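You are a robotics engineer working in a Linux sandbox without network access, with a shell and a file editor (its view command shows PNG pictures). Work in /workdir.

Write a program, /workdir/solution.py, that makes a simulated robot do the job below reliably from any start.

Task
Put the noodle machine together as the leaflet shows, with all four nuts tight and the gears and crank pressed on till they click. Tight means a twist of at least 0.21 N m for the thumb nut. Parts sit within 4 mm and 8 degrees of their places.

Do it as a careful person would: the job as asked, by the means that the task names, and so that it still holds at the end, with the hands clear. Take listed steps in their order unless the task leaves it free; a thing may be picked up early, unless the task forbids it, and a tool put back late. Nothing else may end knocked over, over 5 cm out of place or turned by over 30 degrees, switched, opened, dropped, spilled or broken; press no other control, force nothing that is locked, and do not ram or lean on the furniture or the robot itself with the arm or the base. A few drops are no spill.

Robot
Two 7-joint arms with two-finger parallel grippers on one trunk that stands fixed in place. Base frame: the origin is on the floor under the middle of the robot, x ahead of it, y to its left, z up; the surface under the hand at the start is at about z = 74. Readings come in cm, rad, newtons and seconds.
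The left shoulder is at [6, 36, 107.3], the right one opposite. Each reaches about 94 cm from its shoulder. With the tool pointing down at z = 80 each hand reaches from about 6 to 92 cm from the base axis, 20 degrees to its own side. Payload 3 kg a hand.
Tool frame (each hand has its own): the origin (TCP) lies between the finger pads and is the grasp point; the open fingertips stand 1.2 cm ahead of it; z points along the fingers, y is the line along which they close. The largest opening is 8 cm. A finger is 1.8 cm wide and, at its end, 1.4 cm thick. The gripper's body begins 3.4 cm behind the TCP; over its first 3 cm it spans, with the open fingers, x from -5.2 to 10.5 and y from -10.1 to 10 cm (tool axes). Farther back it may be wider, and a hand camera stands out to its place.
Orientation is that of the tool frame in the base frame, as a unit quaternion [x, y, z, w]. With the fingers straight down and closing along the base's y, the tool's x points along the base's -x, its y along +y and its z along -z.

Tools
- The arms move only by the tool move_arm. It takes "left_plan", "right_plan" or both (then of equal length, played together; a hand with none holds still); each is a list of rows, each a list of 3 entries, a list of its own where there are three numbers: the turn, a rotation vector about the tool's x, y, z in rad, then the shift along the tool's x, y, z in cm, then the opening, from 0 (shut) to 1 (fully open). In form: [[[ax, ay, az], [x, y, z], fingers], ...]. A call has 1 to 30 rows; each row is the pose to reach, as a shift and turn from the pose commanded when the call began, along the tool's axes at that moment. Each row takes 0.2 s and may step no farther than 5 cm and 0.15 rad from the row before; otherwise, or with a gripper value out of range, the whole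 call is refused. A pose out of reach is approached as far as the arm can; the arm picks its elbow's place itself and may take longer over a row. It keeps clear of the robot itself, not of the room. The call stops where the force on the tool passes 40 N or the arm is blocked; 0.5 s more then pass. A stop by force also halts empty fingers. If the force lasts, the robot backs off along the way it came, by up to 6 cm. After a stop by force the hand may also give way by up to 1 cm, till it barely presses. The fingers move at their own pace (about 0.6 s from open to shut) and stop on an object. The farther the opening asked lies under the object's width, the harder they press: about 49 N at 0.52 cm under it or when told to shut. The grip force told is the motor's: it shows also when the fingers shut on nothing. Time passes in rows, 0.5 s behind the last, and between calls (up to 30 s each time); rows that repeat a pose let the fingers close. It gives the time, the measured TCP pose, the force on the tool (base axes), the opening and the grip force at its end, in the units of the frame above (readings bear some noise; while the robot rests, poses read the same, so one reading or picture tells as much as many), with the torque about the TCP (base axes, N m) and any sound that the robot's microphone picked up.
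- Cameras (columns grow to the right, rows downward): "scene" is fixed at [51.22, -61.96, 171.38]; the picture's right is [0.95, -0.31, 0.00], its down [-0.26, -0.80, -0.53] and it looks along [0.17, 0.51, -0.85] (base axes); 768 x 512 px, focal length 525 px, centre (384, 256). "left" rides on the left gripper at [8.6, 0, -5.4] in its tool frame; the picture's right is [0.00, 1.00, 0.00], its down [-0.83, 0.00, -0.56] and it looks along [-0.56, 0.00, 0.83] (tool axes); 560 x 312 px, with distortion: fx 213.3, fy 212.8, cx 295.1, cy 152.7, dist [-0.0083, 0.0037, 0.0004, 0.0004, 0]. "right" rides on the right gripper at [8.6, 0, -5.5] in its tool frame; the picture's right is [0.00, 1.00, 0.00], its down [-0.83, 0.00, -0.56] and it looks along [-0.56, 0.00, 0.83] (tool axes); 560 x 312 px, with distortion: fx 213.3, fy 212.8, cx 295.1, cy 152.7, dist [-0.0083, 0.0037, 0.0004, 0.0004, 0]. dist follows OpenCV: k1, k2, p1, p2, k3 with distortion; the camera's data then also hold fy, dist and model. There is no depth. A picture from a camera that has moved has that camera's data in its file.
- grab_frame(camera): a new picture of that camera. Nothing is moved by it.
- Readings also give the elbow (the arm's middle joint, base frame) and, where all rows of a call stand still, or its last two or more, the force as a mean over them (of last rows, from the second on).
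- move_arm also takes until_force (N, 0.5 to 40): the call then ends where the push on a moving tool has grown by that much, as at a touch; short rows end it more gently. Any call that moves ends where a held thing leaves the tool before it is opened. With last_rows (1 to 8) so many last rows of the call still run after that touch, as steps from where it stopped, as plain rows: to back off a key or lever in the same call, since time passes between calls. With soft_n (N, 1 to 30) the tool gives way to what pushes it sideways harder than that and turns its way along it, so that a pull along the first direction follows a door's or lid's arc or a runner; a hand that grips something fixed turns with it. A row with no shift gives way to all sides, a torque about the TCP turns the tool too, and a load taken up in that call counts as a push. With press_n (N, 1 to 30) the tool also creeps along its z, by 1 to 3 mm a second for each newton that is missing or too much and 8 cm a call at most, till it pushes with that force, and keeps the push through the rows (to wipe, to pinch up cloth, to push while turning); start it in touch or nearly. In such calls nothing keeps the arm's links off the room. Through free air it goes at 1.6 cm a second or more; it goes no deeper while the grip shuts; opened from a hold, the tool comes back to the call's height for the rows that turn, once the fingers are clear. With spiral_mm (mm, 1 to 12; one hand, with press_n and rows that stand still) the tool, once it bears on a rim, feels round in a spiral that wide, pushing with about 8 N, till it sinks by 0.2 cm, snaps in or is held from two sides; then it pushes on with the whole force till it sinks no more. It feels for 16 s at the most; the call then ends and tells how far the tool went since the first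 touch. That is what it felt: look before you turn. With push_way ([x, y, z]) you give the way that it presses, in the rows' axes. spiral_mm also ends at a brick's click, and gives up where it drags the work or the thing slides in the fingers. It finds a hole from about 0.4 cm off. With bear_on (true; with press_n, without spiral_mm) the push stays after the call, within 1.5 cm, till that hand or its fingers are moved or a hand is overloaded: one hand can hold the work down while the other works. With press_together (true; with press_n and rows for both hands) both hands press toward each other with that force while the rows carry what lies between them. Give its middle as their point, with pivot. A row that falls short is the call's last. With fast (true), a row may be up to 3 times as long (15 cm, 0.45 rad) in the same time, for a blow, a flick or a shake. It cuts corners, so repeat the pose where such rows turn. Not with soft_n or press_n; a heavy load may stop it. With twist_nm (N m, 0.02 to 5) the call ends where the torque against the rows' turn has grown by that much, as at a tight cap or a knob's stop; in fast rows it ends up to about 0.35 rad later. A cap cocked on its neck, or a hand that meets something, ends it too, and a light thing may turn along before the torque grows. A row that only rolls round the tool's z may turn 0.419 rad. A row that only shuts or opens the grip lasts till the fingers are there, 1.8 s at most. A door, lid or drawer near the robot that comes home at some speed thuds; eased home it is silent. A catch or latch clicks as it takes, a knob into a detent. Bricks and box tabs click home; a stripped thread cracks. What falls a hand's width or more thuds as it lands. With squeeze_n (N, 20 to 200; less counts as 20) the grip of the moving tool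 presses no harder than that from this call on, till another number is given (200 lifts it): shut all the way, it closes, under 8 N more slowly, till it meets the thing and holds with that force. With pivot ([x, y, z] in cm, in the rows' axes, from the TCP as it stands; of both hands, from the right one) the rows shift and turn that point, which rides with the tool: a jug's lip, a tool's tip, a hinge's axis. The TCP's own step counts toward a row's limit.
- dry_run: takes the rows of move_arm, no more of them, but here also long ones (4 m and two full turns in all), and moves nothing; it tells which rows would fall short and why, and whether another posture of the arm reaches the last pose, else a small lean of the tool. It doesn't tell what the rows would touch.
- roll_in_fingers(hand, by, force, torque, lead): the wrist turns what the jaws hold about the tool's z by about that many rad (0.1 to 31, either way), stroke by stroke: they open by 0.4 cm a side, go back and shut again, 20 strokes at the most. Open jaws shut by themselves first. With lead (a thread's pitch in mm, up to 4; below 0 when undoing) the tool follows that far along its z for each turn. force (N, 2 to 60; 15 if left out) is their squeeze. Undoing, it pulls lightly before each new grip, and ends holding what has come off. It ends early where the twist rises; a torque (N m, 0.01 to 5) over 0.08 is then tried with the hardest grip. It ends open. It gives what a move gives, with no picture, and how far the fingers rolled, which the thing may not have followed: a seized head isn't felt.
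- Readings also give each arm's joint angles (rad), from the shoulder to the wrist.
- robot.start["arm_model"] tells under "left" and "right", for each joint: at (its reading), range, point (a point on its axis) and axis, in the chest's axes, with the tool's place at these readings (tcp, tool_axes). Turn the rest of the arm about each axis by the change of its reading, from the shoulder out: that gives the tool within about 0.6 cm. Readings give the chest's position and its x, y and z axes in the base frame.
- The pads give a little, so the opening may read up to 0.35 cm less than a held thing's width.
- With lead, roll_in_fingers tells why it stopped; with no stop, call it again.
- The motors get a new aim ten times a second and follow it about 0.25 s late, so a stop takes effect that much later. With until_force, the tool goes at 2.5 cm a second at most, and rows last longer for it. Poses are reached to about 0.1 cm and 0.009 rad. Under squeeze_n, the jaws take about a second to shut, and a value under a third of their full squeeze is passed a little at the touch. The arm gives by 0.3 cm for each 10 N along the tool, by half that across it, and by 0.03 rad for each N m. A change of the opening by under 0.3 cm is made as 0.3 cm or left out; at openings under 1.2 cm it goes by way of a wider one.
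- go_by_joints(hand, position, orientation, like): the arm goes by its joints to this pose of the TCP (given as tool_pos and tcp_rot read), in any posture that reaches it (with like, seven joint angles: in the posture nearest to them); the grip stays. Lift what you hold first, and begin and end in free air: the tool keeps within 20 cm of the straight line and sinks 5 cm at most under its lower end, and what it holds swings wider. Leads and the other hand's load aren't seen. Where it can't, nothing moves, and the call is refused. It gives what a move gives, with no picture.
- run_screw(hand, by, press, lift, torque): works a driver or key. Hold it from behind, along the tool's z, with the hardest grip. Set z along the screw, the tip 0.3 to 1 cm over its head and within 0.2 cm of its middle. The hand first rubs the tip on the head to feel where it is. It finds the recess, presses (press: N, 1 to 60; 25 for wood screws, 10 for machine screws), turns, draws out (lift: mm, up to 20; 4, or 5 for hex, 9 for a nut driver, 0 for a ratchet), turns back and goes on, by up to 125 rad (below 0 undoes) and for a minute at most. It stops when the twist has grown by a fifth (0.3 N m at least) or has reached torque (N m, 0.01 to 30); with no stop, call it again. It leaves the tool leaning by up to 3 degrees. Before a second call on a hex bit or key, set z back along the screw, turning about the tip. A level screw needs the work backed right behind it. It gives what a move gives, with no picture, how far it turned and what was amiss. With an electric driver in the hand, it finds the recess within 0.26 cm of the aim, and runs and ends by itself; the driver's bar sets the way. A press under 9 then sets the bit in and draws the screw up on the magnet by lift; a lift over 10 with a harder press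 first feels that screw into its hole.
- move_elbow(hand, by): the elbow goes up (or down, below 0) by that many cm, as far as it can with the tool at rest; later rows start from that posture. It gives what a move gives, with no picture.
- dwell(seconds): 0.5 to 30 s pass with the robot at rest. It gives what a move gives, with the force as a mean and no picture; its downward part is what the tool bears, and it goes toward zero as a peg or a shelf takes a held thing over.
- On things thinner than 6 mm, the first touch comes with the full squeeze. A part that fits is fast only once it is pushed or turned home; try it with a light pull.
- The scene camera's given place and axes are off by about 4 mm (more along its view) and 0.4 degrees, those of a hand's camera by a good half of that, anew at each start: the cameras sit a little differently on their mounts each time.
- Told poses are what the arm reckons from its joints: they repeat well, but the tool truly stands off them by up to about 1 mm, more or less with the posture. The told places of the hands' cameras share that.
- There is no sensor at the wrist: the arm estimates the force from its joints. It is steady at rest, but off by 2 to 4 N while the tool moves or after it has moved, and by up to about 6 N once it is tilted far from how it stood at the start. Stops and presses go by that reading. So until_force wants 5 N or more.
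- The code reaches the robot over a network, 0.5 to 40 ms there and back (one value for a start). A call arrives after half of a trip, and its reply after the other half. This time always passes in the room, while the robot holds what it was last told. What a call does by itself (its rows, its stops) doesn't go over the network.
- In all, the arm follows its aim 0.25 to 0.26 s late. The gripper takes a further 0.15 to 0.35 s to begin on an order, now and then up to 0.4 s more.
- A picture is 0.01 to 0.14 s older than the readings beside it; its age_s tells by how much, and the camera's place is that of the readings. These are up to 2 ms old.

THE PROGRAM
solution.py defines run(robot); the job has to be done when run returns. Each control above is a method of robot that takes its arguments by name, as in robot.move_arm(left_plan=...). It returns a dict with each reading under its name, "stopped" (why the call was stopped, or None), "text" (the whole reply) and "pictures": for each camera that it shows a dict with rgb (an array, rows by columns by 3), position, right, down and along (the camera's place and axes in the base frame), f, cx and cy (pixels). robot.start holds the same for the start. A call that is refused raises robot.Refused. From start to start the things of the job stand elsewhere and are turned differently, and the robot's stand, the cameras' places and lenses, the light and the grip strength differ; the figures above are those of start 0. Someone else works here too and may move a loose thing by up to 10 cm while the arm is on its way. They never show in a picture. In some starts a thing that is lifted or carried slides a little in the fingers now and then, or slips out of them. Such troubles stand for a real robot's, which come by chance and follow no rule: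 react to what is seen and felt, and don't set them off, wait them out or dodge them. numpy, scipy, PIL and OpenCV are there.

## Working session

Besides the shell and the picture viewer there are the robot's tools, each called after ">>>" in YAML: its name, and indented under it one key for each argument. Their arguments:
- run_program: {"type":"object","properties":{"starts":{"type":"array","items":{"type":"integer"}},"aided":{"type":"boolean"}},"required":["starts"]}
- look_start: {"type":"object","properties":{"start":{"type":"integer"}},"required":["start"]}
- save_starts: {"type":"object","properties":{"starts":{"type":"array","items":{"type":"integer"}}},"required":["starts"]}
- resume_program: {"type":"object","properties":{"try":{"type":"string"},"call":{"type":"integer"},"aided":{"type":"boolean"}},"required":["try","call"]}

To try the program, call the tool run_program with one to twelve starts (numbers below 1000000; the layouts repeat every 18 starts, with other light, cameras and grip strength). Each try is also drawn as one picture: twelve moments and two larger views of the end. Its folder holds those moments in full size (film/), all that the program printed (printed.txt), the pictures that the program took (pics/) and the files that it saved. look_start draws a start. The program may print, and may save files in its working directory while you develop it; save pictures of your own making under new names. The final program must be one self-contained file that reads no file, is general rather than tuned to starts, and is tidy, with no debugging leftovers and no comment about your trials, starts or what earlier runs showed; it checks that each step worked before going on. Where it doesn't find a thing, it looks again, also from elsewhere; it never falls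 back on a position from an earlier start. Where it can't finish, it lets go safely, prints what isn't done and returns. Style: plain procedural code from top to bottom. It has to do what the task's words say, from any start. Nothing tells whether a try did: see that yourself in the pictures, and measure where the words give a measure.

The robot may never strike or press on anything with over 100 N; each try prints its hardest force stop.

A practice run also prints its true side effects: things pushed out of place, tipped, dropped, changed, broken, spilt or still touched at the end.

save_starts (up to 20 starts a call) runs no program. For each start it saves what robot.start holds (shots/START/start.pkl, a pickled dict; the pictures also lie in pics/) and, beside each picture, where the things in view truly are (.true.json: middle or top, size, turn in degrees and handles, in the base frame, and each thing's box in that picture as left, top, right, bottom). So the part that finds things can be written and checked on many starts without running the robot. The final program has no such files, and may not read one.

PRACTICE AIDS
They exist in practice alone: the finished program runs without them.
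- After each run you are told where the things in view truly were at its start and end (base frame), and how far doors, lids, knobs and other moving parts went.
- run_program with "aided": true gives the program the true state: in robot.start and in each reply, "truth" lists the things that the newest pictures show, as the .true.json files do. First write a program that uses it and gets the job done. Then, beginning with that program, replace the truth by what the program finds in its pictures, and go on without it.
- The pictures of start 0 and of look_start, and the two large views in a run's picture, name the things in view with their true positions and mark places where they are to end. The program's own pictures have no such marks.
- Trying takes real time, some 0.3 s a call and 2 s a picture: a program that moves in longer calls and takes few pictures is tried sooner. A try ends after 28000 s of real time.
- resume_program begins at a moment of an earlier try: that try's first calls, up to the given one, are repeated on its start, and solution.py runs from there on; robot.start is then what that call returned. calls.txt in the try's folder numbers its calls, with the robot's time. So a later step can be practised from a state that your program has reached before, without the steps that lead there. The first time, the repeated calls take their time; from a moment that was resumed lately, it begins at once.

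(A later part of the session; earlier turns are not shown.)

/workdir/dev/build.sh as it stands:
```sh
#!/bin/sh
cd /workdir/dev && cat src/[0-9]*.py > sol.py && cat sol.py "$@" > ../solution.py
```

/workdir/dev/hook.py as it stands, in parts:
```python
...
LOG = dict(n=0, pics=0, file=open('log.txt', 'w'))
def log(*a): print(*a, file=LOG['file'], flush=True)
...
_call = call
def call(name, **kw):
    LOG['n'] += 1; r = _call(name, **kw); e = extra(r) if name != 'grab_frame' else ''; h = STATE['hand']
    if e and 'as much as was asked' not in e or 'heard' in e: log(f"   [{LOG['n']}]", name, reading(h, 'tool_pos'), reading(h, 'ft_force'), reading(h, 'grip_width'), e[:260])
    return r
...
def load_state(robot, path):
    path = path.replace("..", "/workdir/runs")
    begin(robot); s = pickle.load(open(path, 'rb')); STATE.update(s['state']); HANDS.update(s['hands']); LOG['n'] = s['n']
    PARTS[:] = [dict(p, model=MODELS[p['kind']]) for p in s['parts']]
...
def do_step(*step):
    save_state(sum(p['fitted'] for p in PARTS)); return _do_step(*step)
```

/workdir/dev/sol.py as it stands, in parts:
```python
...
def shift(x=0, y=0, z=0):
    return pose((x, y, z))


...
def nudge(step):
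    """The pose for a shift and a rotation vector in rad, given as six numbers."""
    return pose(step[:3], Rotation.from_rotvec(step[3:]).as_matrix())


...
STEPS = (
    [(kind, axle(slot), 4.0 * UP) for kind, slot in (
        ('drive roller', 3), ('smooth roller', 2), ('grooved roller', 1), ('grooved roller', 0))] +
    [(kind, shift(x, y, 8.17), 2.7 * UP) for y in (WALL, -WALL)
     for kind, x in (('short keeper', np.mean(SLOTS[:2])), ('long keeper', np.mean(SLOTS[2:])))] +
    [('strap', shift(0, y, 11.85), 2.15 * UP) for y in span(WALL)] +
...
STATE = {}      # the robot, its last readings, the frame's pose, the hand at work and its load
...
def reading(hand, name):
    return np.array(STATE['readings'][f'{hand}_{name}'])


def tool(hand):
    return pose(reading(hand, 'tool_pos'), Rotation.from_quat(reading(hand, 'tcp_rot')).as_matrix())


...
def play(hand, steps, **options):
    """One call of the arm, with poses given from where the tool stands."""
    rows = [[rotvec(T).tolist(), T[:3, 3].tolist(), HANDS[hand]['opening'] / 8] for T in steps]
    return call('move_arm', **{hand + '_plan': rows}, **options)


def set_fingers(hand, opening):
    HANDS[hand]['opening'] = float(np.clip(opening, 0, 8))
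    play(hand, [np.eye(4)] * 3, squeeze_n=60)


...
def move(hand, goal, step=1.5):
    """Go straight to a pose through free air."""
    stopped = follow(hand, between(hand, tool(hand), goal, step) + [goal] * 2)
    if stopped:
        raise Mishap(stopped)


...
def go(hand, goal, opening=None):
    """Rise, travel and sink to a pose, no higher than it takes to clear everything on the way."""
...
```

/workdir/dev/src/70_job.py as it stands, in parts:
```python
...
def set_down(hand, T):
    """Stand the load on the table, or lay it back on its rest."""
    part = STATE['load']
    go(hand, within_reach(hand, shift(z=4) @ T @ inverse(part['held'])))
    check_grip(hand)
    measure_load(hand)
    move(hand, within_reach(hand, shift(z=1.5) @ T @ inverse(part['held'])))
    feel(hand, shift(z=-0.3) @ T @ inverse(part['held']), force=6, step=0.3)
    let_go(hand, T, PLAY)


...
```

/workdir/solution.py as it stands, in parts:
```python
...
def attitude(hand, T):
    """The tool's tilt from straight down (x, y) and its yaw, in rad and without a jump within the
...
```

View /workdir/pics/a.png

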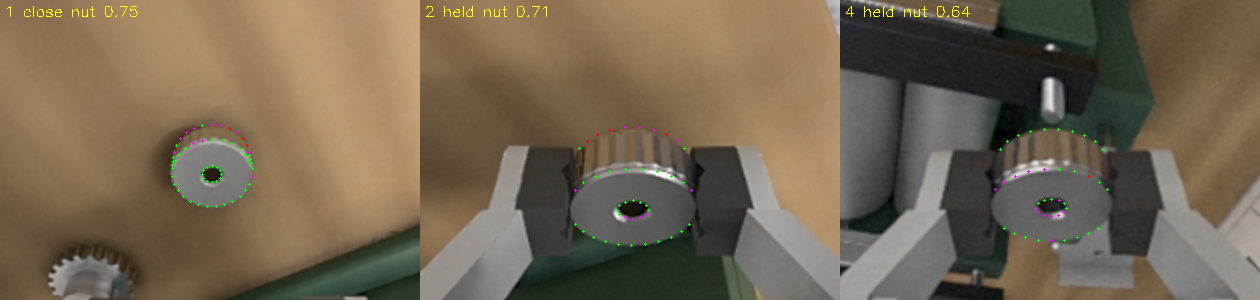

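```bash
cd /workdir; cut -c1-300 runs/023_start3/log.txt | head -64
```

```text
== state 10 at call 205 cpu 1
[205 478s] relay nut right 0.3 [ 58.   -20.    75.71 -90.   155.88   0.  ] w 2.35 
[208 506s] close nut 0.74 [-0.02 -0.01  0.    0.01 -0.01  0.01] w 3.77 p1
[211 513s] gripped [-0.    0.03 -0.01  0.2   0.13  0.22] w 2.71 
[214 517s] held nut 0.68 [-0.15  0.    0.04 -0.   -0.5   0.  ] w 2.71 p2
   [216] move_arm [ 57.98 -20.13  75.74] [-0.5  2.3 -1.5] 2.71 stopped in row 7 (right hand): the force on the tool passed its limit at 40 N (the readings are from after the stop); the commanded pose is now the measured one
[219 525s] plan nut left 0.3 [ 58.   -20.    75.71 109.58 142.8   -0.  ] w 3.82 
[223 536s] close nut 0.69 [-0.13 -0.09 -0.   -0.01  0.01 -0.01] w 3.84 p3
[226 543s] gripped [ 0.04  0.03 -0.03  0.    0.01  0.04] w 2.65 
[230 550s] held nut 0.69 [-0.19 -0.    0.08 -0.01 -0.38  0.  ] w 2.65 p4
[232 553s] short -0.04 [-0.08 -0.    0.04  0.03 -0.14  0.57] w 2.65 
fwd [ 0.09 -0.17 -0.05] j7 -3.107 F [ 6.1 -2.3 -1.1] Mz 0.08 w 2.65 None
fwd [-0.13 -0.05 -0.09] j7 -2.997 F [ 1.8 -2.4 -1.1] Mz -0.02 w 2.65 None
fwd [-0.06 -0.09 -0.13] j7 -2.997 F [ 4.8 -6.3  0.5] Mz 0.23 w 2.65 None
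fwd [-0.08 -0.08 -0.2 ] j7 -3.002 F [ 0.6 -4.1  0.4] Mz 0.09 w 2.65 None
fwd [-0.06 -0.08 -0.27] j7 -3.0 F [ 9.  -9.4 -0.1] Mz 0.2 w 2.65 None
fwd [-0.13 -0.03 -0.32] j7 -2.997 F [ 5.4 -4.8 -0.3] Mz 0.1 w 2.65 None
fwd [ 0.09 -0.15 -0.41] j7 -2.995 F [ 18.2 -11.2   1. ] Mz 0.2 w 2.65 (87.7, -9.0)
fwd [ 0.01 -0.13 -0.42] j7 -2.998 F [ 16.8 -10.    0.3] Mz -0.04 w 2.65 (87.6, 112.0)
   [266] move_arm [79.01  4.65 88.62] [ 4.3 -2.3 -0.4] 2.65 stopped in row 1 (left hand): the force on the tool passed its limit at 51 N (the readings are from after the stop); the commanded pose is now the measured one
fwd [-0.04 -0.11 -0.29] j7 -2.997 F [ 4.8 -4.  -0.2] Mz 0.09 w 2.69 (87.6, -54.0)
fwd [ 0.01 -0.13 -0.45] j7 -2.988 F [ 8.7 -6.   0.6] Mz -0.01 w 2.65 (87.5, 51.0)
fwd [-0.04 -0.1  -0.44] j7 -2.981 F [13.8 -7.6  0.1] Mz 0.15 w 2.65 (87.4, 142.0)
fwd [-0.01 -0.11 -0.52] j7 -2.983 F [15.6 -8.7  0.3] Mz 0.24 w 2.65 (87.3, -98.0)
   [286] move_arm [78.94  4.61 88.56] [ 1.9 -2.5 -2.2] 2.65 stopped in row 1 (left hand): the force on the tool passed its limit at 46 N (the readings are from after the stop); the commanded pose is now the measured one
regrip [-0.11 -0.06 -0.4 ] j7 0.066 F [-1.2 -1.4 -0.7] Mz 0.04 w 2.69 (87.4, -45.0)
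tight [-0.1  -0.05 -0.4 ] j7 0.031 F [-5.7 -1.3  0.1] Mz 0.08 w 2.69 (87.4, -47.0)
tight [-0.1  -0.05 -0.4 ] j7 -0.009 F [-8.7 -1.5  1.1] Mz 0.06 w 2.69 (87.4, -50.0)
tight [-0.09 -0.05 -0.4 ] j7 -0.049 F [-11.9  -2.4   1.8] Mz 0.09 w 2.69 (87.4, -51.0)
tight [-0.04 -0.07 -0.41] j7 -0.089 F [-15.6  -3.2   2.6] Mz 0.04 w 2.69 (87.4, -52.0)
tight [ 0.01 -0.1  -0.4 ] j7 -0.126 F [-11.6  -5.3   0.3] Mz 0.05 w 2.67 (87.4, -52.0)
tight [ 0.04 -0.12 -0.4 ] j7 -0.168 F [-8.8 -6.4 -0.5] Mz 0.15 w 2.65 (87.4, -52.0)
tight [ 0.04 -0.12 -0.41] j7 -0.204 F [ -7.5 -10.7   0.6] Mz 0.11 w 2.65 (87.4, -54.0)
tight [ 0.03 -0.12 -0.41] j7 -0.243 F [ -0.9 -13.1   0.8] Mz 0.13 w 2.65 (87.4, -56.0)
tight [ 0.03 -0.12 -0.41] j7 -0.284 F [ -1.5 -15.8   0.4] Mz 0.13 w 2.65 (87.4, -58.0)
tight [ 0.02 -0.11 -0.41] j7 -0.321 F [  2.8 -18.5  -0.4] Mz 0.09 w 2.65 (87.4, -60.0)
tight [ 0.01 -0.1  -0.41] j7 -0.361 F [  1.2 -21.7  -1.1] Mz 0.08 w 2.65 (87.4, -62.0)
tight [ 0.01 -0.09 -0.41] j7 -0.394 F [  5.2 -22.8  -0.8] Mz 0.05 w 2.65 (87.4, -64.0)
PRINT nut: the arm fell short
[317 702s] plan nut left 0.0 [  78.9     4.46   88.37 -109.63 -142.74   -0.01] w 3.33 
[319 706s] close nut 0.80 [-0.12 -0.01  0.   -0.   -0.02  0.01] w 3.84 p5
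[322 712s] gripped [ 0.02 -0.   -0.04 -0.03  0.16  0.09] w 2.67 
   [323] move_arm [78.82  4.56 91.53] [-0.3  0.2  0.1] 0.0 stopped in row 6 (left hand): the held thing left the tool; the commanded pose is now the measured one
PRINT nut: stopped in row 6 (left hand): the held thing left the tool; the commanded pose is now the measured one
PRINT nut: a nut is not to be found
PRINT nut: a nut is not to be found
PRINT nut: a nut is not to be found
PRINT nut: a nut is not to be found
PRINT nut: a nut is not to be found
== state end at call 424 cpu 34
```

```bash
cd /workdir/dev
cat > u2.py <<'E'
def j7(hand): return reading(hand,'joint angles')[6]
def stroke(hand,a,dz,per=.41,hold=0,**kw):
    n=int(np.ceil(abs(a)/per))
    st=[nudge(np.r_[0,0,dz*k/n,0,0,a*k/n]) for k in range(1,n+1)]
    return play(hand,st+st[-1:]*hold,**kw)
def status(hand,tag,Q,see=True):
    t=None;M=tool(hand)
    if see:
        call('grab_frame',camera=hand);near=lambda n:min((t for t in STATE['readings']['truth'] if n in t['name']),key=lambda t:np.hypot(*(np.array(t['centre'])-Q[:3,3])[:2]));t=near('nut');s=near('strap')
    log(tag,(M[:3,3]-Q[:3,3]),'j7',j7(hand),'F',reading(hand,'ft_force'),'Mz',reading(hand,'moment')[2],'w',reading(hand,'grip_width'),t and (t['centre'][2],t['yaw'],s['centre'][2]))
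COUNT=[0];QS=[]
def rewind(hand,to=1.6):
    set_fingers(hand,3.6);stroke(hand,j7(hand)-to+1e-4,0,hold=1);set_fingers(hand,0)
def roll(hand,Q,by,torque):
    r=call('roll_in_fingers',hand=hand,by=by,lead=1.0,torque=torque,force=30);status(hand,'roll',Q);return r
def probe(hand,Q,n,a):
    rewind(hand,0);status(hand,'regrip',Q)
    for k in range(n):
        stroke(hand,a,0,per=.02,hold=3);status(hand,'tight',Q)
def screw_down(hand):
    COUNT[0]+=1;Q=tool(hand);QS.append(Q)
    if COUNT[0]==1:
        left=36
        while left>.1:
            rewind(hand);a=min(left,j7(hand)+3.2);r=stroke(hand,a,a/62.8,twist_nm=.25);status(hand,'fwd',Q,False);left-=a
        rewind(hand,-.8);status(hand,'end',Q)
    else:
        for k in range(5):
            if roll(hand,Q,31,.3)['stopped']: break
        probe(hand,Q,5,.04)
def run(robot):
    load_state(robot,'../021_start3/state_end.pkl');hand='right'
    for step in STEPS[12:14]:
        if not do_step(*step): break
    Q=QS[0];go(hand,shift(z=3)@Q,3.8);move(hand,shift(z=-.57)@Q);set_fingers(hand,0);status(hand,'A again',Q)
    for k in range(4):
        rewind(hand);a=j7(hand)+3.2;r=stroke(hand,a,a/62.8,per=.1,twist_nm=.3) if a<3 else stroke(hand,3,3/62.8,per=.1,twist_nm=.3);status(hand,'fwd',Q)
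        if r['stopped']: break
    probe(hand,Q,22,.06)
    set_fingers(hand,3.8);move(hand,shift(z=5)@tool(hand))
E
sed -i 's/force=6, step=0.3)/force=6, step=0.15)/' src/70_job.py; sh build.sh hook.py u2.py
```

```text
(no output)
```

>>> resume_program:
  try: "021_start3"
  call: 205
  aided: true

```text
start 3: the program did not end by itself; ended at 24126 s after 21647 calls; force stops 0; side effects: none; picture: runs/024_start3/film.png
truly, at the start (base frame, cm): grooved roller middle [58.5, 28.3, 76.6], turned -14.0 degrees; grooved roller middle [65.1, 26.6, 76.6], turned -14.0 degrees; smooth roller middle [71.7, 24.9, 77.0], turned -14.0 degrees; long drive roller middle [78.0, 22.2, 77.0], turned -14.0 degrees; short keeper middle [58.9, -17.1, 75.9], turned -85.0 degrees; short keeper middle [61.2, -30.1, 75.9], turned -71.0 degrees; long keeper middle [57.5, -22.5, 75.9], turned -84.0 degrees; long keeper middle [60.2, -36.7, 75.9], turned -108.0 degrees; top strap middle [88.4, 17.2, 75.6], turned -77.0 degrees; top strap middle [92.9, 18.3, 75.6], turned -77.0 degrees; feed chute middle [90.8, -21.6, 75.2], turned -79.0 degrees; thumb nut middle [65.5, -20.3, 74.8], turned -122.0 degrees; thumb nut middle [75.2, -25.1, 74.8], turned -60.0 degrees; thumb nut middle [69.6, -37.5, 74.8], turned -86.0 degrees; thumb nut middle [70.3, -43.2, 74.8], turned -69.0 degrees; small gear middle [81.1, -17.4, 75.1], turned -112.0 degrees
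truly, at the end (base frame, cm): grooved roller middle [63.0, -4.0, 81.5], turned 180.0 degrees; grooved roller middle [66.6, -4.0, 81.5], turned 180.0 degrees; smooth roller middle [71.2, -3.9, 81.5], turned 180.0 degrees; long drive roller middle [75.8, -5.0, 81.5], turned 0.0 degrees; short keeper middle [64.8, -10.5, 84.0], turned 90.0 degrees; short keeper middle [64.8, 4.4, 84.0], turned -90.0 degrees; long keeper middle [73.5, -10.5, 84.0], turned -90.0 degrees; long keeper middle [73.5, 4.5, 84.0], turned -90.0 degrees; top strap middle [69.7, -10.6, 86.3], turned 0.0 degrees; top strap middle [69.6, 4.4, 86.3], turned 0.0 degrees; feed chute middle [90.8, -21.6, 75.2], turned -79.0 degrees; thumb nut middle [69.7, -26.9, 74.8], turned -158.0 degrees; thumb nut middle [78.9, -10.5, 88.1], turned -94.0 degrees; thumb nut middle [70.3, -43.2, 74.8], turned -69.0 degrees; small gear middle [81.1, -17.4, 75.1], turned -112.0 degrees; large black gear middle [82.5, -37.9, 75.1], turned -97.0 degrees
nut: stopped in row 7 (right hand): the held thing left the tool; the commanded pose is now the measured one
```

```bash
cd /workdir; cut -c1-330 runs/024_start3/log.txt | head -34; wc -l runs/024_start3/log.txt; tail -3 runs/024_start3/log.txt | cut -c1-400; du -sh runs/024_start3; df -h /workdir | tail -1
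```

```text
== state 10 at call 205 cpu 1
[205 478s] plan nut right 0.3 [ 65.52 -20.18  75.71 -89.94 155.92   0.  ] w 2.35 
[208 486s] close nut 0.74 [-0.01 -0.02  0.    0.02 -0.01  0.01] w 3.77 p1
[211 494s] gripped [ 0.01 -0.03  0.   -0.08 -0.29 -0.29] w 2.71 
   [213] move_arm [ 65.5  -20.21  89.79] [ 0.9  3.6 -1.7] 0.0 stopped in row 7 (right hand): the held thing left the tool; the commanded pose is now the measured one
PRINT nut: stopped in row 7 (right hand): the held thing left the tool; the commanded pose is now the measured one
[220 511s] spotted nut 0.64 [ 69.5  -26.71  74.01   0.    -0.    -0.22] w 7.98 
[220 511s] plan nut right 0.0 [ 69.63 -37.32  75.71 -68.64 166.4   -0.01] w 7.98 
[222 517s] close nut 0.72 [ 0.   -0.03 -0.    0.01 -0.01  0.01] w 3.77 p2
[225 524s] gripped [-0.04 -0.02  0.01 -0.11 -0.03  0.07] w 2.69 
[228 531s] held nut 0.81 [-0.24  0.01  0.42 -0.   -1.21 -0.  ] w 2.65 p3
[230 534s] short 0.33 [-0.19  0.03 -0.32 -0.04 -0.65 -0.51] w 2.65 
   [231] move_arm [ 78.88 -10.42  89.25] [0.1 1.  0.7] 2.65 the right tool went since the first touch: [0.0, 0.0, 0.0] | stopped in row 8 (right hand): it sank and bears again, or is held from two sides; the commanded pose is now the measured one
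[231 538s] spiral -0.22 [-0.21  0.    0.22  0.04 -1.01 -0.5 ] w 2.65 
fwd [ 0.04 -0.04  0.  ] j7 -2.384 F [-2.2  0.6  0.8] Mz -0.05 w 2.69 None
   [237] move_arm [ 78.91 -10.51  89.25] [-2.   2.2 -0.7] 3.59 right hand out of reach, approached as far as the arm can: row 4 (row 4: joint 7 at its end (1 is at the shoulder); short by 0.0 cm and 0.105 rad)
   [239] move_arm [ 78.9  -10.51  89.26] [ 1.6  0.2 -1.1] 2.65 right hand out of reach, approached as far as the arm can: row 1 (row 1: joint 7 at its end (1 is at the shoulder); short by 0.0 cm and 0.209 rad)
fwd [ 0.02 -0.09  0.01] j7 -3.648 F [ 1.6  0.2 -1.1] Mz 0.02 w 2.65 None
   [241] move_arm [ 78.86 -10.46  89.25] [-1.3 -0.2 -0.9] 3.66 right hand out of reach, approached as far as the arm can: row 1 (row 1: joint 7 at its end (1 is at the shoulder); short by 0.0 cm and 0.401 rad)
   [243] move_arm [ 78.9  -10.48  89.25] [ 1.3 -1.   0.2] 2.65 right hand out of reach, approached as far as the arm can: row 1 (row 1: joint 7 at its end (1 is at the shoulder); short by 0.0 cm and 0.227 rad)
fwd [ 0.02 -0.06  0.  ] j7 -3.646 F [ 1.3 -1.   0.2] Mz -0.06 w 2.65 None
   [245] move_arm [ 78.88 -10.45  89.25] [-1.2 -0.6  0. ] 3.66 right hand out of reach, approached as far as the arm can: row 1 (row 1: joint 7 at its end (1 is at the shoulder); short by 0.0 cm and 0.401 rad)
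   [247] move_arm [ 78.92 -10.44  89.26] [ 0.1 -0.6 -0.2] 2.65 right hand out of reach, approached as far as the arm can: row 1 (row 1: joint 7 at its end (1 is at the shoulder); short by 0.0 cm and 0.227 rad)
fwd [ 0.04 -0.02  0.01] j7 -3.646 F [ 0.1 -0.6 -0.2] Mz -0.09 w 2.65 None
   [249] move_arm [ 78.92 -10.44  89.26] [-1.4 -0.4 -0.3] 3.66 right hand out of reach, approached as far as the arm can: row 1 (row 1: joint 7 at its end (1 is at the shoulder); short by 0.0 cm and 0.401 rad)
   [251] move_arm [ 78.92 -10.44  89.26] [-1.6 -0.3 -0.3] 2.65 right hand out of reach, approached as far as the arm can: row 1 (row 1: joint 7 at its end (1 is at the shoulder); short by 0.0 cm and 0.227 rad)
fwd [ 0.04 -0.02  0.01] j7 -3.646 F [-1.6 -0.3 -0.3] Mz -0.09 w 2.65 None
   [253] move_arm [ 78.92 -10.45  89.26] [-1.5 -0.4 -0.3] 3.66 right hand out of reach, approached as far as the arm can: row 1 (row 1: joint 7 at its end (1 is at the shoulder); short by 0.0 cm and 0.401 rad)
   [255] move_arm [ 78.92 -10.45  89.26] [-1.6 -0.4 -0.2] 2.65 right hand out of reach, approached as far as the arm can: row 1 (row 1: joint 7 at its end (1 is at the shoulder); short by 0.0 cm and 0.227 rad)
fwd [ 0.04 -0.03  0.01] j7 -3.646 F [-1.6 -0.4 -0.2] Mz -0.1 w 2.65 None
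   [257] move_arm [ 78.92 -10.45  89.26] [-1.5 -0.4 -0.3] 3.66 right hand out of reach, approached as far as the arm can: row 1 (row 1: joint 7 at its end (1 is at the shoulder); short by 0.0 cm and 0.401 rad)
   [259] move_arm [ 78.92 -10.45  89.26] [-1.6 -0.4 -0.3] 2.65 right hand out of reach, approached as far as the arm can: row 1 (row 1: joint 7 at its end (1 is at the shoulder); short by 0.0 cm and 0.227 rad)
fwd [ 0.04 -0.03  0.01] j7 -3.646 F [-1.6 -0.4 -0.3] Mz -0.1 w 2.65 None
   [261] move_arm [ 78.92 -10.45  89.26] [-1.5 -0.4 -0.3] 3.66 right hand out of reach, approached as far as the arm can: row 1 (row 1: joint 7 at its end (1 is at the shoulder); short by 0.0 cm and 0.401 rad)
16227 runs/024_start3/log.txt
   [21849] move_arm [ 78.92 -10.47  89.29] [-1.7  1.2 -3.8] 3.63 right hand out of reach, approached as far as the arm can: row 1 (row 1: joint 7 at its end (1 is at the shoulder); short by 0.0 cm and 0.401 rad)
   [21851] move_arm [ 78.92 -10.47  89.29] [-1.5  1.3 -3.7] 2.65 right hand out of reach, approached as far as the arm can: row 1 (row 1: joint 7 at its end (1 is at the shoulder); short by 0.0 cm and 0.227 rad)
fwd [ 0.04 -0.05  0.04] j7 -3.646 F [-1.5  1.3 -3.7] Mz 0.1 w 2.65 None
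11M	runs/024_start3
/dev/vda        252G  2.4G   79G   3% /
```

```bash
cd /workdir/dev
python3 - <<'E'
p='hook.py';s=open(p).read()
s=s.replace("""def call(name, **kw):
    LOG['n'] += 1;""","""LIMIT = dict(real=4200, start=time.time())
def call(name, **kw):
    if time.time() - LIMIT['start'] > LIMIT['real']: log('WATCHDOG'); os._exit(0)
    LOG['n'] += 1;""")
s+='''import threading
def _dog():
    while time.time() - LIMIT['start'] < LIMIT['real'] + 60: time.sleep(5)
    log('WATCHDOG thread'); os._exit(0)
threading.Thread(target=_dog, daemon=True).start()
'''
open(p,'w').write(s)
E
sed -i '/^import threading/,$d' hook.py; cat >> hook.py <<'E'
import signal
def _alarm(*a):
    log('WATCHDOG alarm'); traceback.print_stack(file=LOG['file']); LOG['file'].flush(); os._exit(0)
signal.signal(signal.SIGALRM, _alarm)
def limit(seconds):
    LIMIT.update(real=seconds, start=time.time()); signal.alarm(int(seconds) + 60)
limit(4200)
E
cat > u2.py <<'E'
def off(hand): return attitude(hand,tool(hand))[1]
def stroke(hand,a,dz,per=.4,hold=2,**kw):
    n=int(abs(a)/per)+1
    st=[nudge(np.r_[0,0,dz*k/n,0,0,a*k/n]) for k in range(1,n+1)]
    return play(hand,st+st[-1:]*hold,**kw)
def status(hand,tag,Q,see=True):
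    t=None;M=tool(hand)
    if see:
        call('grab_frame',camera=hand);near=lambda n:min((t for t in STATE['readings']['truth'] if n in t['name']),key=lambda t:np.hypot(*(np.array(t['centre'])-Q[:3,3])[:2]));t=near('nut');s=near('strap')
    log(tag,(M[:3,3]-Q[:3,3]),'off',round(off(hand),2),'F',reading(hand,'ft_force'),'Mz',reading(hand,'moment')[2],'w',reading(hand,'grip_width'),t and (t['centre'][2],t['yaw'],s['centre'][2]),STATE['readings']['clock'])
COUNT=[0];QS=[]
def rewind(hand,to=2.4):
    set_fingers(hand,3.6);stroke(hand,off(hand)-to,0);set_fingers(hand,0)
def roll(hand,Q,by,torque):
    r=call('roll_in_fingers',hand=hand,by=by,lead=1.0,torque=torque,force=30);status(hand,'roll',Q);return r
def probe(hand,Q,n,a):
    rewind(hand,0.5);status(hand,'regrip',Q)
    for k in range(n):
        stroke(hand,a,0,per=.021,hold=3);status(hand,'tight',Q)
def screw_down(hand):
    COUNT[0]+=1;Q=tool(hand);QS.append(Q)
    if COUNT[0]==1:
        for k in range(8):
            rewind(hand,2.25);stroke(hand,4.5,4.5/62.8,twist_nm=.25);status(hand,'fwd',Q,False)
        rewind(hand,0);status(hand,'end',Q)
    else:
        for k in range(4):
            if roll(hand,Q,31,.3)['stopped']: break
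        probe(hand,Q,5,.04)
def run(robot):
    limit(1000)
    load_state(robot,'../021_start3/state_end.pkl');hand='right'
    for step in STEPS[12:14]:
        if not do_step(*step): return
    Q=QS[0];go(hand,shift(z=3)@Q,3.8);move(hand,shift(z=-.57)@Q);set_fingers(hand,0);status(hand,'A again',Q)
    for k in range(4):
        rewind(hand,1.4);r=stroke(hand,2.7,2.7/62.8,per=.1,twist_nm=.3);status(hand,'fwd',Q)
        if r['stopped']: break
    probe(hand,Q,22,.06)
    set_fingers(hand,3.8);move(hand,shift(z=5)@tool(hand))
E
sh build.sh hook.py u2.py; python3 -c "import ast;ast.parse(open('/workdir/solution.py').read())"
```

```text
(no output)
```

>>> resume_program:
  try: "021_start3"
  call: 205
  aided: true

```text
start 3: the program ran to its end; ended at 860 s after 144 calls; force stops 0; side effects: none; picture: runs/025_start3/film.png
truly, at the start (base frame, cm): grooved roller middle [58.5, 28.3, 76.6], turned -14.0 degrees; grooved roller middle [65.1, 26.6, 76.6], turned -14.0 degrees; smooth roller middle [71.7, 24.9, 77.0], turned -14.0 degrees; long drive roller middle [78.0, 22.2, 77.0], turned -14.0 degrees; short keeper middle [58.9, -17.1, 75.9], turned -85.0 degrees; short keeper middle [61.2, -30.1, 75.9], turned -71.0 degrees; long keeper middle [57.5, -22.5, 75.9], turned -84.0 degrees; long keeper middle [60.2, -36.7, 75.9], turned -108.0 degrees; top strap middle [88.4, 17.2, 75.6], turned -77.0 degrees; top strap middle [92.9, 18.3, 75.6], turned -77.0 degrees; feed chute middle [90.8, -21.6, 75.2], turned -79.0 degrees; thumb nut middle [65.5, -20.3, 74.8], turned -122.0 degrees; thumb nut middle [75.2, -25.1, 74.8], turned -60.0 degrees; thumb nut middle [69.6, -37.5, 74.8], turned -86.0 degrees; thumb nut middle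 [70.3, -43.2, 74.8], turned -69.0 degrees; small gear middle [81.1, -17.4, 75.1], turned -112.0 degrees
truly, at the end (base frame, cm): grooved roller middle [63.0, -4.0, 81.5], turned 180.0 degrees; grooved roller middle [66.6, -4.0, 81.5], turned 180.0 degrees; smooth roller middle [71.2, -3.9, 81.5], turned 180.0 degrees; long drive roller middle [75.8, -5.0, 81.5], turned 0.0 degrees; short keeper middle [64.8, -10.5, 84.0], turned 90.0 degrees; short keeper middle [64.8, 4.4, 84.0], turned -90.0 degrees; long keeper middle [73.5, -10.5, 84.0], turned -90.0 degrees; long keeper middle [73.5, 4.5, 84.0], turned -90.0 degrees; top strap middle [69.7, -10.6, 86.3], turned 0.0 degrees; top strap middle [69.6, 4.4, 86.3], turned 0.0 degrees; feed chute middle [90.8, -21.6, 75.2], turned -79.0 degrees; thumb nut middle [78.9, -10.5, 87.5], turned -94.0 degrees; thumb nut middle [75.2, -25.1, 74.8], turned -60.0 degrees; small gear middle [81.1, -17.4, 75.1], turned -112.0 degrees; small gear middle [73.6, -17.3, 75.1], turned -115.0 degrees; large black gear middle [82.5, -37.9, 75.1], turned -97.0 degrees
```

```bash
cd /workdir; cut -c1-250 runs/025_start3/log.txt
```

```text
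== state 10 at call 205 cpu 1
[205 478s] plan nut right 0.3 [ 65.52 -20.18  75.71 -89.94 155.92   0.  ] w 2.35 
[208 486s] close nut 0.75 [-0.02  0.01 -0.    0.01 -0.    0.  ] w 3.77 p1
[211 494s] gripped [-0.05  0.01 -0.03 -0.39 -0.21  0.06] w 2.71 
[214 499s] held nut 0.72 [-0.16  0.    0.1   0.01 -0.41 -0.  ] w 2.71 p2
[216 502s] short -0.08 [-0.1  -0.    0.08  0.01 -0.36  0.06] w 2.71 
fwd [ 0.03 -0.03 -0.13] off -2.26 F [ 5.5  2.5 -0.2] Mz -0.04 w 2.65 None 511.6
fwd [ 0.01 -0.03 -0.11] off -2.25 F [ 1.7  2.8 -0.9] Mz -0.01 w 2.69 None 521.8
fwd [ 0.01 -0.03 -0.14] off -2.25 F [ 1.4  5.3 -3.3] Mz -0.07 w 2.69 None 533.5
fwd [ 0.02 -0.02 -0.33] off -2.25 F [ 1.7  2.8 -0.6] Mz -0.07 w 2.65 None 543.5
fwd [ 0.03 -0.01 -0.32] off -2.24 F [-2.7  2.1 -1.3] Mz -0.06 w 2.71 None 555.4
fwd [ 0.01 -0.02 -0.41] off -2.26 F [-0.3  0.3  0.6] Mz 0.01 w 2.65 None 565.9
fwd [ 0.02 -0.02 -0.47] off -2.25 F [ 1.3  3.9 -1.6] Mz 0.06 w 2.69 None 576.5
fwd [ 0.03 -0.09 -0.57] off -2.24 F [-1.  -2.2 -0.9] Mz -0.05 w 2.69 None 587.6
end [ 0.02  0.02 -0.52] off 0.01 F [ 1.6  0.1 -0.6] Mz 0.11 w 2.71 (87.6, -29.0, 86.3) 592.5
[256 597s] seat nut 0.80 [-0.02  0.03  0.07  0.15 -1.09  0.  ] w 3.31 p3
== state 11 at call 256 cpu 3
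[256 597s] plan nut right 0.0 [ 69.63 -37.32  75.71 -68.64 166.4   -0.01] w 3.31 
[258 601s] close nut 0.73 [-0.01 -0.02 -0.    0.01 -0.01  0.01] w 3.82 p4
[261 608s] gripped [ 0.08  0.06  0.05 -0.32 -0.12 -0.18] w 2.67 
[264 615s] held nut 0.77 [-0.25  0.    0.01  0.03 -0.57 -0.  ] w 2.67 p5
[266 618s] short -0.06 [-0.09  0.    0.06 -0.11 -0.19  0.02] w 2.67 
   [267] roll_in_fingers [ 60.23 -10.47  88.55] [-2.   1.9 -2.1] 4.19 fingers rolled: 18.85 | strokes: 7
roll [ 0.    0.1  -0.43] off -3.07 F [-2.   1.9 -2.1] Mz -0.06 w 4.19 (87.8, -61.0, 86.3) 684.4
   [269] roll_in_fingers [ 60.25 -10.4   88.19] [-1.2 -0.4  0.1] 4.19 fingers rolled: 15.708 | strokes: 6
roll [ 0.02  0.17 -0.79] off -3.09 F [-1.2 -0.4  0.1] Mz 0.03 w 4.19 (87.6, 118.0, 86.3) 748.8
   [271] roll_in_fingers [ 60.25 -10.44  88.09] [-1.1  0.8  0.6] 4.19 fingers rolled: 3.211 | strokes: 4 | stopped: the twist at the wrist rose to the torque asked for
roll [ 0.02  0.13 -0.89] off -0.18 F [-1.1  0.8  0.6] Mz -0.05 w 4.19 (87.5, -73.0, 86.3) 783.8
regrip [ 0.02  0.14 -0.89] off 0.5 F [-2.9  0.6  1.3] Mz 0.04 w 2.69 (87.5, -73.0, 86.3) 788.0
tight [ 0.02  0.14 -0.89] off 0.46 F [-0.1  1.7 -1.5] Mz -0.07 w 2.67 (87.5, -73.0, 86.3) 789.5
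tight [ 0.03  0.13 -0.9 ] off 0.42 F [-3.   0.2  0.9] Mz 0.19 w 2.67 (87.5, -73.0, 86.3) 791.0
tight [ 0.02  0.13 -0.9 ] off 0.39 F [-1.2  1.3 -0.6] Mz 0.32 w 2.67 (87.5, -73.0, 86.3) 792.6
tight [ 0.02  0.15 -0.9 ] off 0.35 F [ 0.9  2.3 -0.2] Mz 0.33 w 2.67 (87.5, -74.0, 86.3) 794.1
tight [ 0.02  0.15 -0.9 ] off 0.31 F [-1.8 -0.3 -0.2] Mz 0.44 w 2.67 (87.5, -75.0, 86.3) 795.6
[290 801s] seat nut 0.75 [ 0.05  0.05 -0.01  0.82 -0.81  0.  ] w 3.27 p6
A again [-0.03 -0.03 -0.56] off -0.07 F [ 0.6  1.9 -1.5] Mz 0.06 w 2.71 (87.6, -29.0, 86.3) 806.6
   [298] move_arm [ 78.86 -10.48  88.51] [ 1.3  0.6 -0.7] 2.65 stopped in row 10 (right hand): the torque grew by the amount asked; the commanded pose is now the measured one
fwd [ 0.   -0.03 -0.55] off 0.51 F [ 1.3  0.6 -0.7] Mz -0.11 w 2.65 (87.6, -72.0, 86.3) 814.8
regrip [ 0.   -0.04 -0.55] off 0.5 F [ 0.5  0.6 -1.4] Mz 0.08 w 2.65 (87.6, -72.0, 86.3) 819.0
tight [-0.01 -0.04 -0.55] off 0.45 F [-0.4  0.9 -2.5] Mz 0.06 w 2.65 (87.5, -74.0, 86.3) 820.7
tight [-0.01 -0.04 -0.56] off 0.39 F [-1.6  0.1 -2. ] Mz 0.09 w 2.65 (87.5, -77.0, 86.3) 822.4
tight [-0.01 -0.03 -0.56] off 0.33 F [-0.8  0.8 -2. ] Mz 0.02 w 2.65 (87.5, -80.0, 86.3) 824.2
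tight [-0.01 -0.03 -0.57] off 0.27 F [ 0.8 -0.5 -0.8] Mz 0.05 w 2.65 (87.5, -83.0, 86.3) 825.9
tight [-0.02 -0.03 -0.57] off 0.21 F [ 1.2  1.3 -1.7] Mz 0.07 w 2.65 (87.5, -86.0, 86.3) 827.6
tight [-0.02 -0.03 -0.57] off 0.15 F [-0.3  3.  -1.9] Mz 0.2 w 2.65 (87.5, -89.0, 86.3) 829.4
tight [-0.02 -0.02 -0.58] off 0.09 F [-2.6  3.3 -0.4] Mz 0.31 w 2.67 (87.5, -90.0, 86.3) 831.1
tight [-0.01  0.01 -0.58] off 0.03 F [-1.7  0.6 -0.8] Mz 0.32 w 2.69 (87.5, -90.0, 86.3) 832.9
tight [-0.01  0.   -0.58] off -0.03 F [-2.2  0.6 -0.2] Mz 0.16 w 2.71 (87.5, -91.0, 86.3) 834.6
tight [-0.02  0.   -0.58] off -0.09 F [-2.4  2.3 -2.8] Mz 0.01 w 2.71 (87.5, -91.0, 86.3) 836.3
tight [-0.01  0.01 -0.59] off -0.16 F [-3.   1.   1.5] Mz 0.17 w 2.69 (87.5, -91.0, 86.3) 838.0
tight [-0.02  0.   -0.59] off -0.22 F [-5.   0.9  1.2] Mz 0.07 w 2.69 (87.5, -91.0, 86.3) 839.8
tight [-0.02  0.   -0.59] off -0.28 F [-2.  -0.5  1. ] Mz -0.13 w 2.67 (87.5, -91.0, 86.3) 841.5
tight [-0.01  0.01 -0.59] off -0.34 F [-0.3  0.4  0.4] Mz 0.04 w 2.65 (87.5, -91.0, 86.3) 843.2
tight [-0.01  0.02 -0.59] off -0.39 F [-1.8 -0.7  0.1] Mz 0.35 w 2.65 (87.5, -92.0, 86.3) 845.0
tight [-0.01  0.01 -0.59] off -0.45 F [-1.1  0.  -0.9] Mz 0.43 w 2.67 (87.5, -92.0, 86.3) 846.7
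tight [ 0.    0.02 -0.59] off -0.51 F [-1.  -0.3 -0.3] Mz 0.28 w 2.69 (87.5, -93.0, 86.3) 848.5
tight [ 0.01  0.02 -0.6 ] off -0.58 F [-0.7  0.4  0.3] Mz 0.26 w 2.69 (87.5, -93.0, 86.3) 850.2
tight [ 0.03  0.03 -0.62] off -0.64 F [-0.8  0.1 -0.7] Mz 0.17 w 2.71 (87.5, -93.0, 86.3) 851.9
tight [ 0.01  0.02 -0.62] off -0.7 F [ 1.2  1.2 -1.8] Mz 0.04 w 2.71 (87.5, -93.0, 86.3) 853.7
tight [ 0.02  0.02 -0.62] off -0.76 F [ 1.   0.3 -1.1] Mz -0.01 w 2.69 (87.5, -94.0, 86.3) 855.4
tight [ 0.03  0.02 -0.62] off -0.82 F [-1.5  0.7 -1. ] Mz 0.02 w 2.67 (87.5, -94.0, 86.3) 857.1
```

```bash
cd /workdir; ls; ls dev; wc -l dev/src/*; cat dev/build.sh
```

```text
dev
pics
runs
shots
solution.py
start0
tri.py
P005.pkl
Pall_cam.pkl
Pall_tool.pkl
build.sh
det.pkl
dimfit.py
e1.py
e2.py
e3.py
e4.py
e5.py
f_all.py
f_all2.py
f_frame.py
f_parts.py
fitdim.py
geo.py
hook.py
kin.py
lay0.pkl
lay1.pkl
leaf.py
leaf2.py
lib0.py
lib1.py
m1.py
m12.py
m2.py
m3.py
m4.py
m5.py
m6.py
m7.py
o1.txt
o2.txt
ot.py
pv.py
sol.py
src
t1.py
t10.py
t11.py
t12.py
t13.py
t14.py
t15.py
t16.py
t17.py
t18.py
t19.py
t2.py
t3.py
t4.py
t5.py
t6.py
t7.py
t8.py
t9.py
u1.py
u2.py
vw.py
  179 dev/src/10_geometry.py
  185 dev/src/20_models.py
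  313 dev/src/30_vision.py
  183 dev/src/40_planning.py
  126 dev/src/50_moving.py
  110 dev/src/60_finding.py
  187 dev/src/70_job.py
 1283 total
#!/bin/sh
cd /workdir/dev && cat src/[0-9]*.py > sol.py && cat sol.py "$@" > ../solution.py
```

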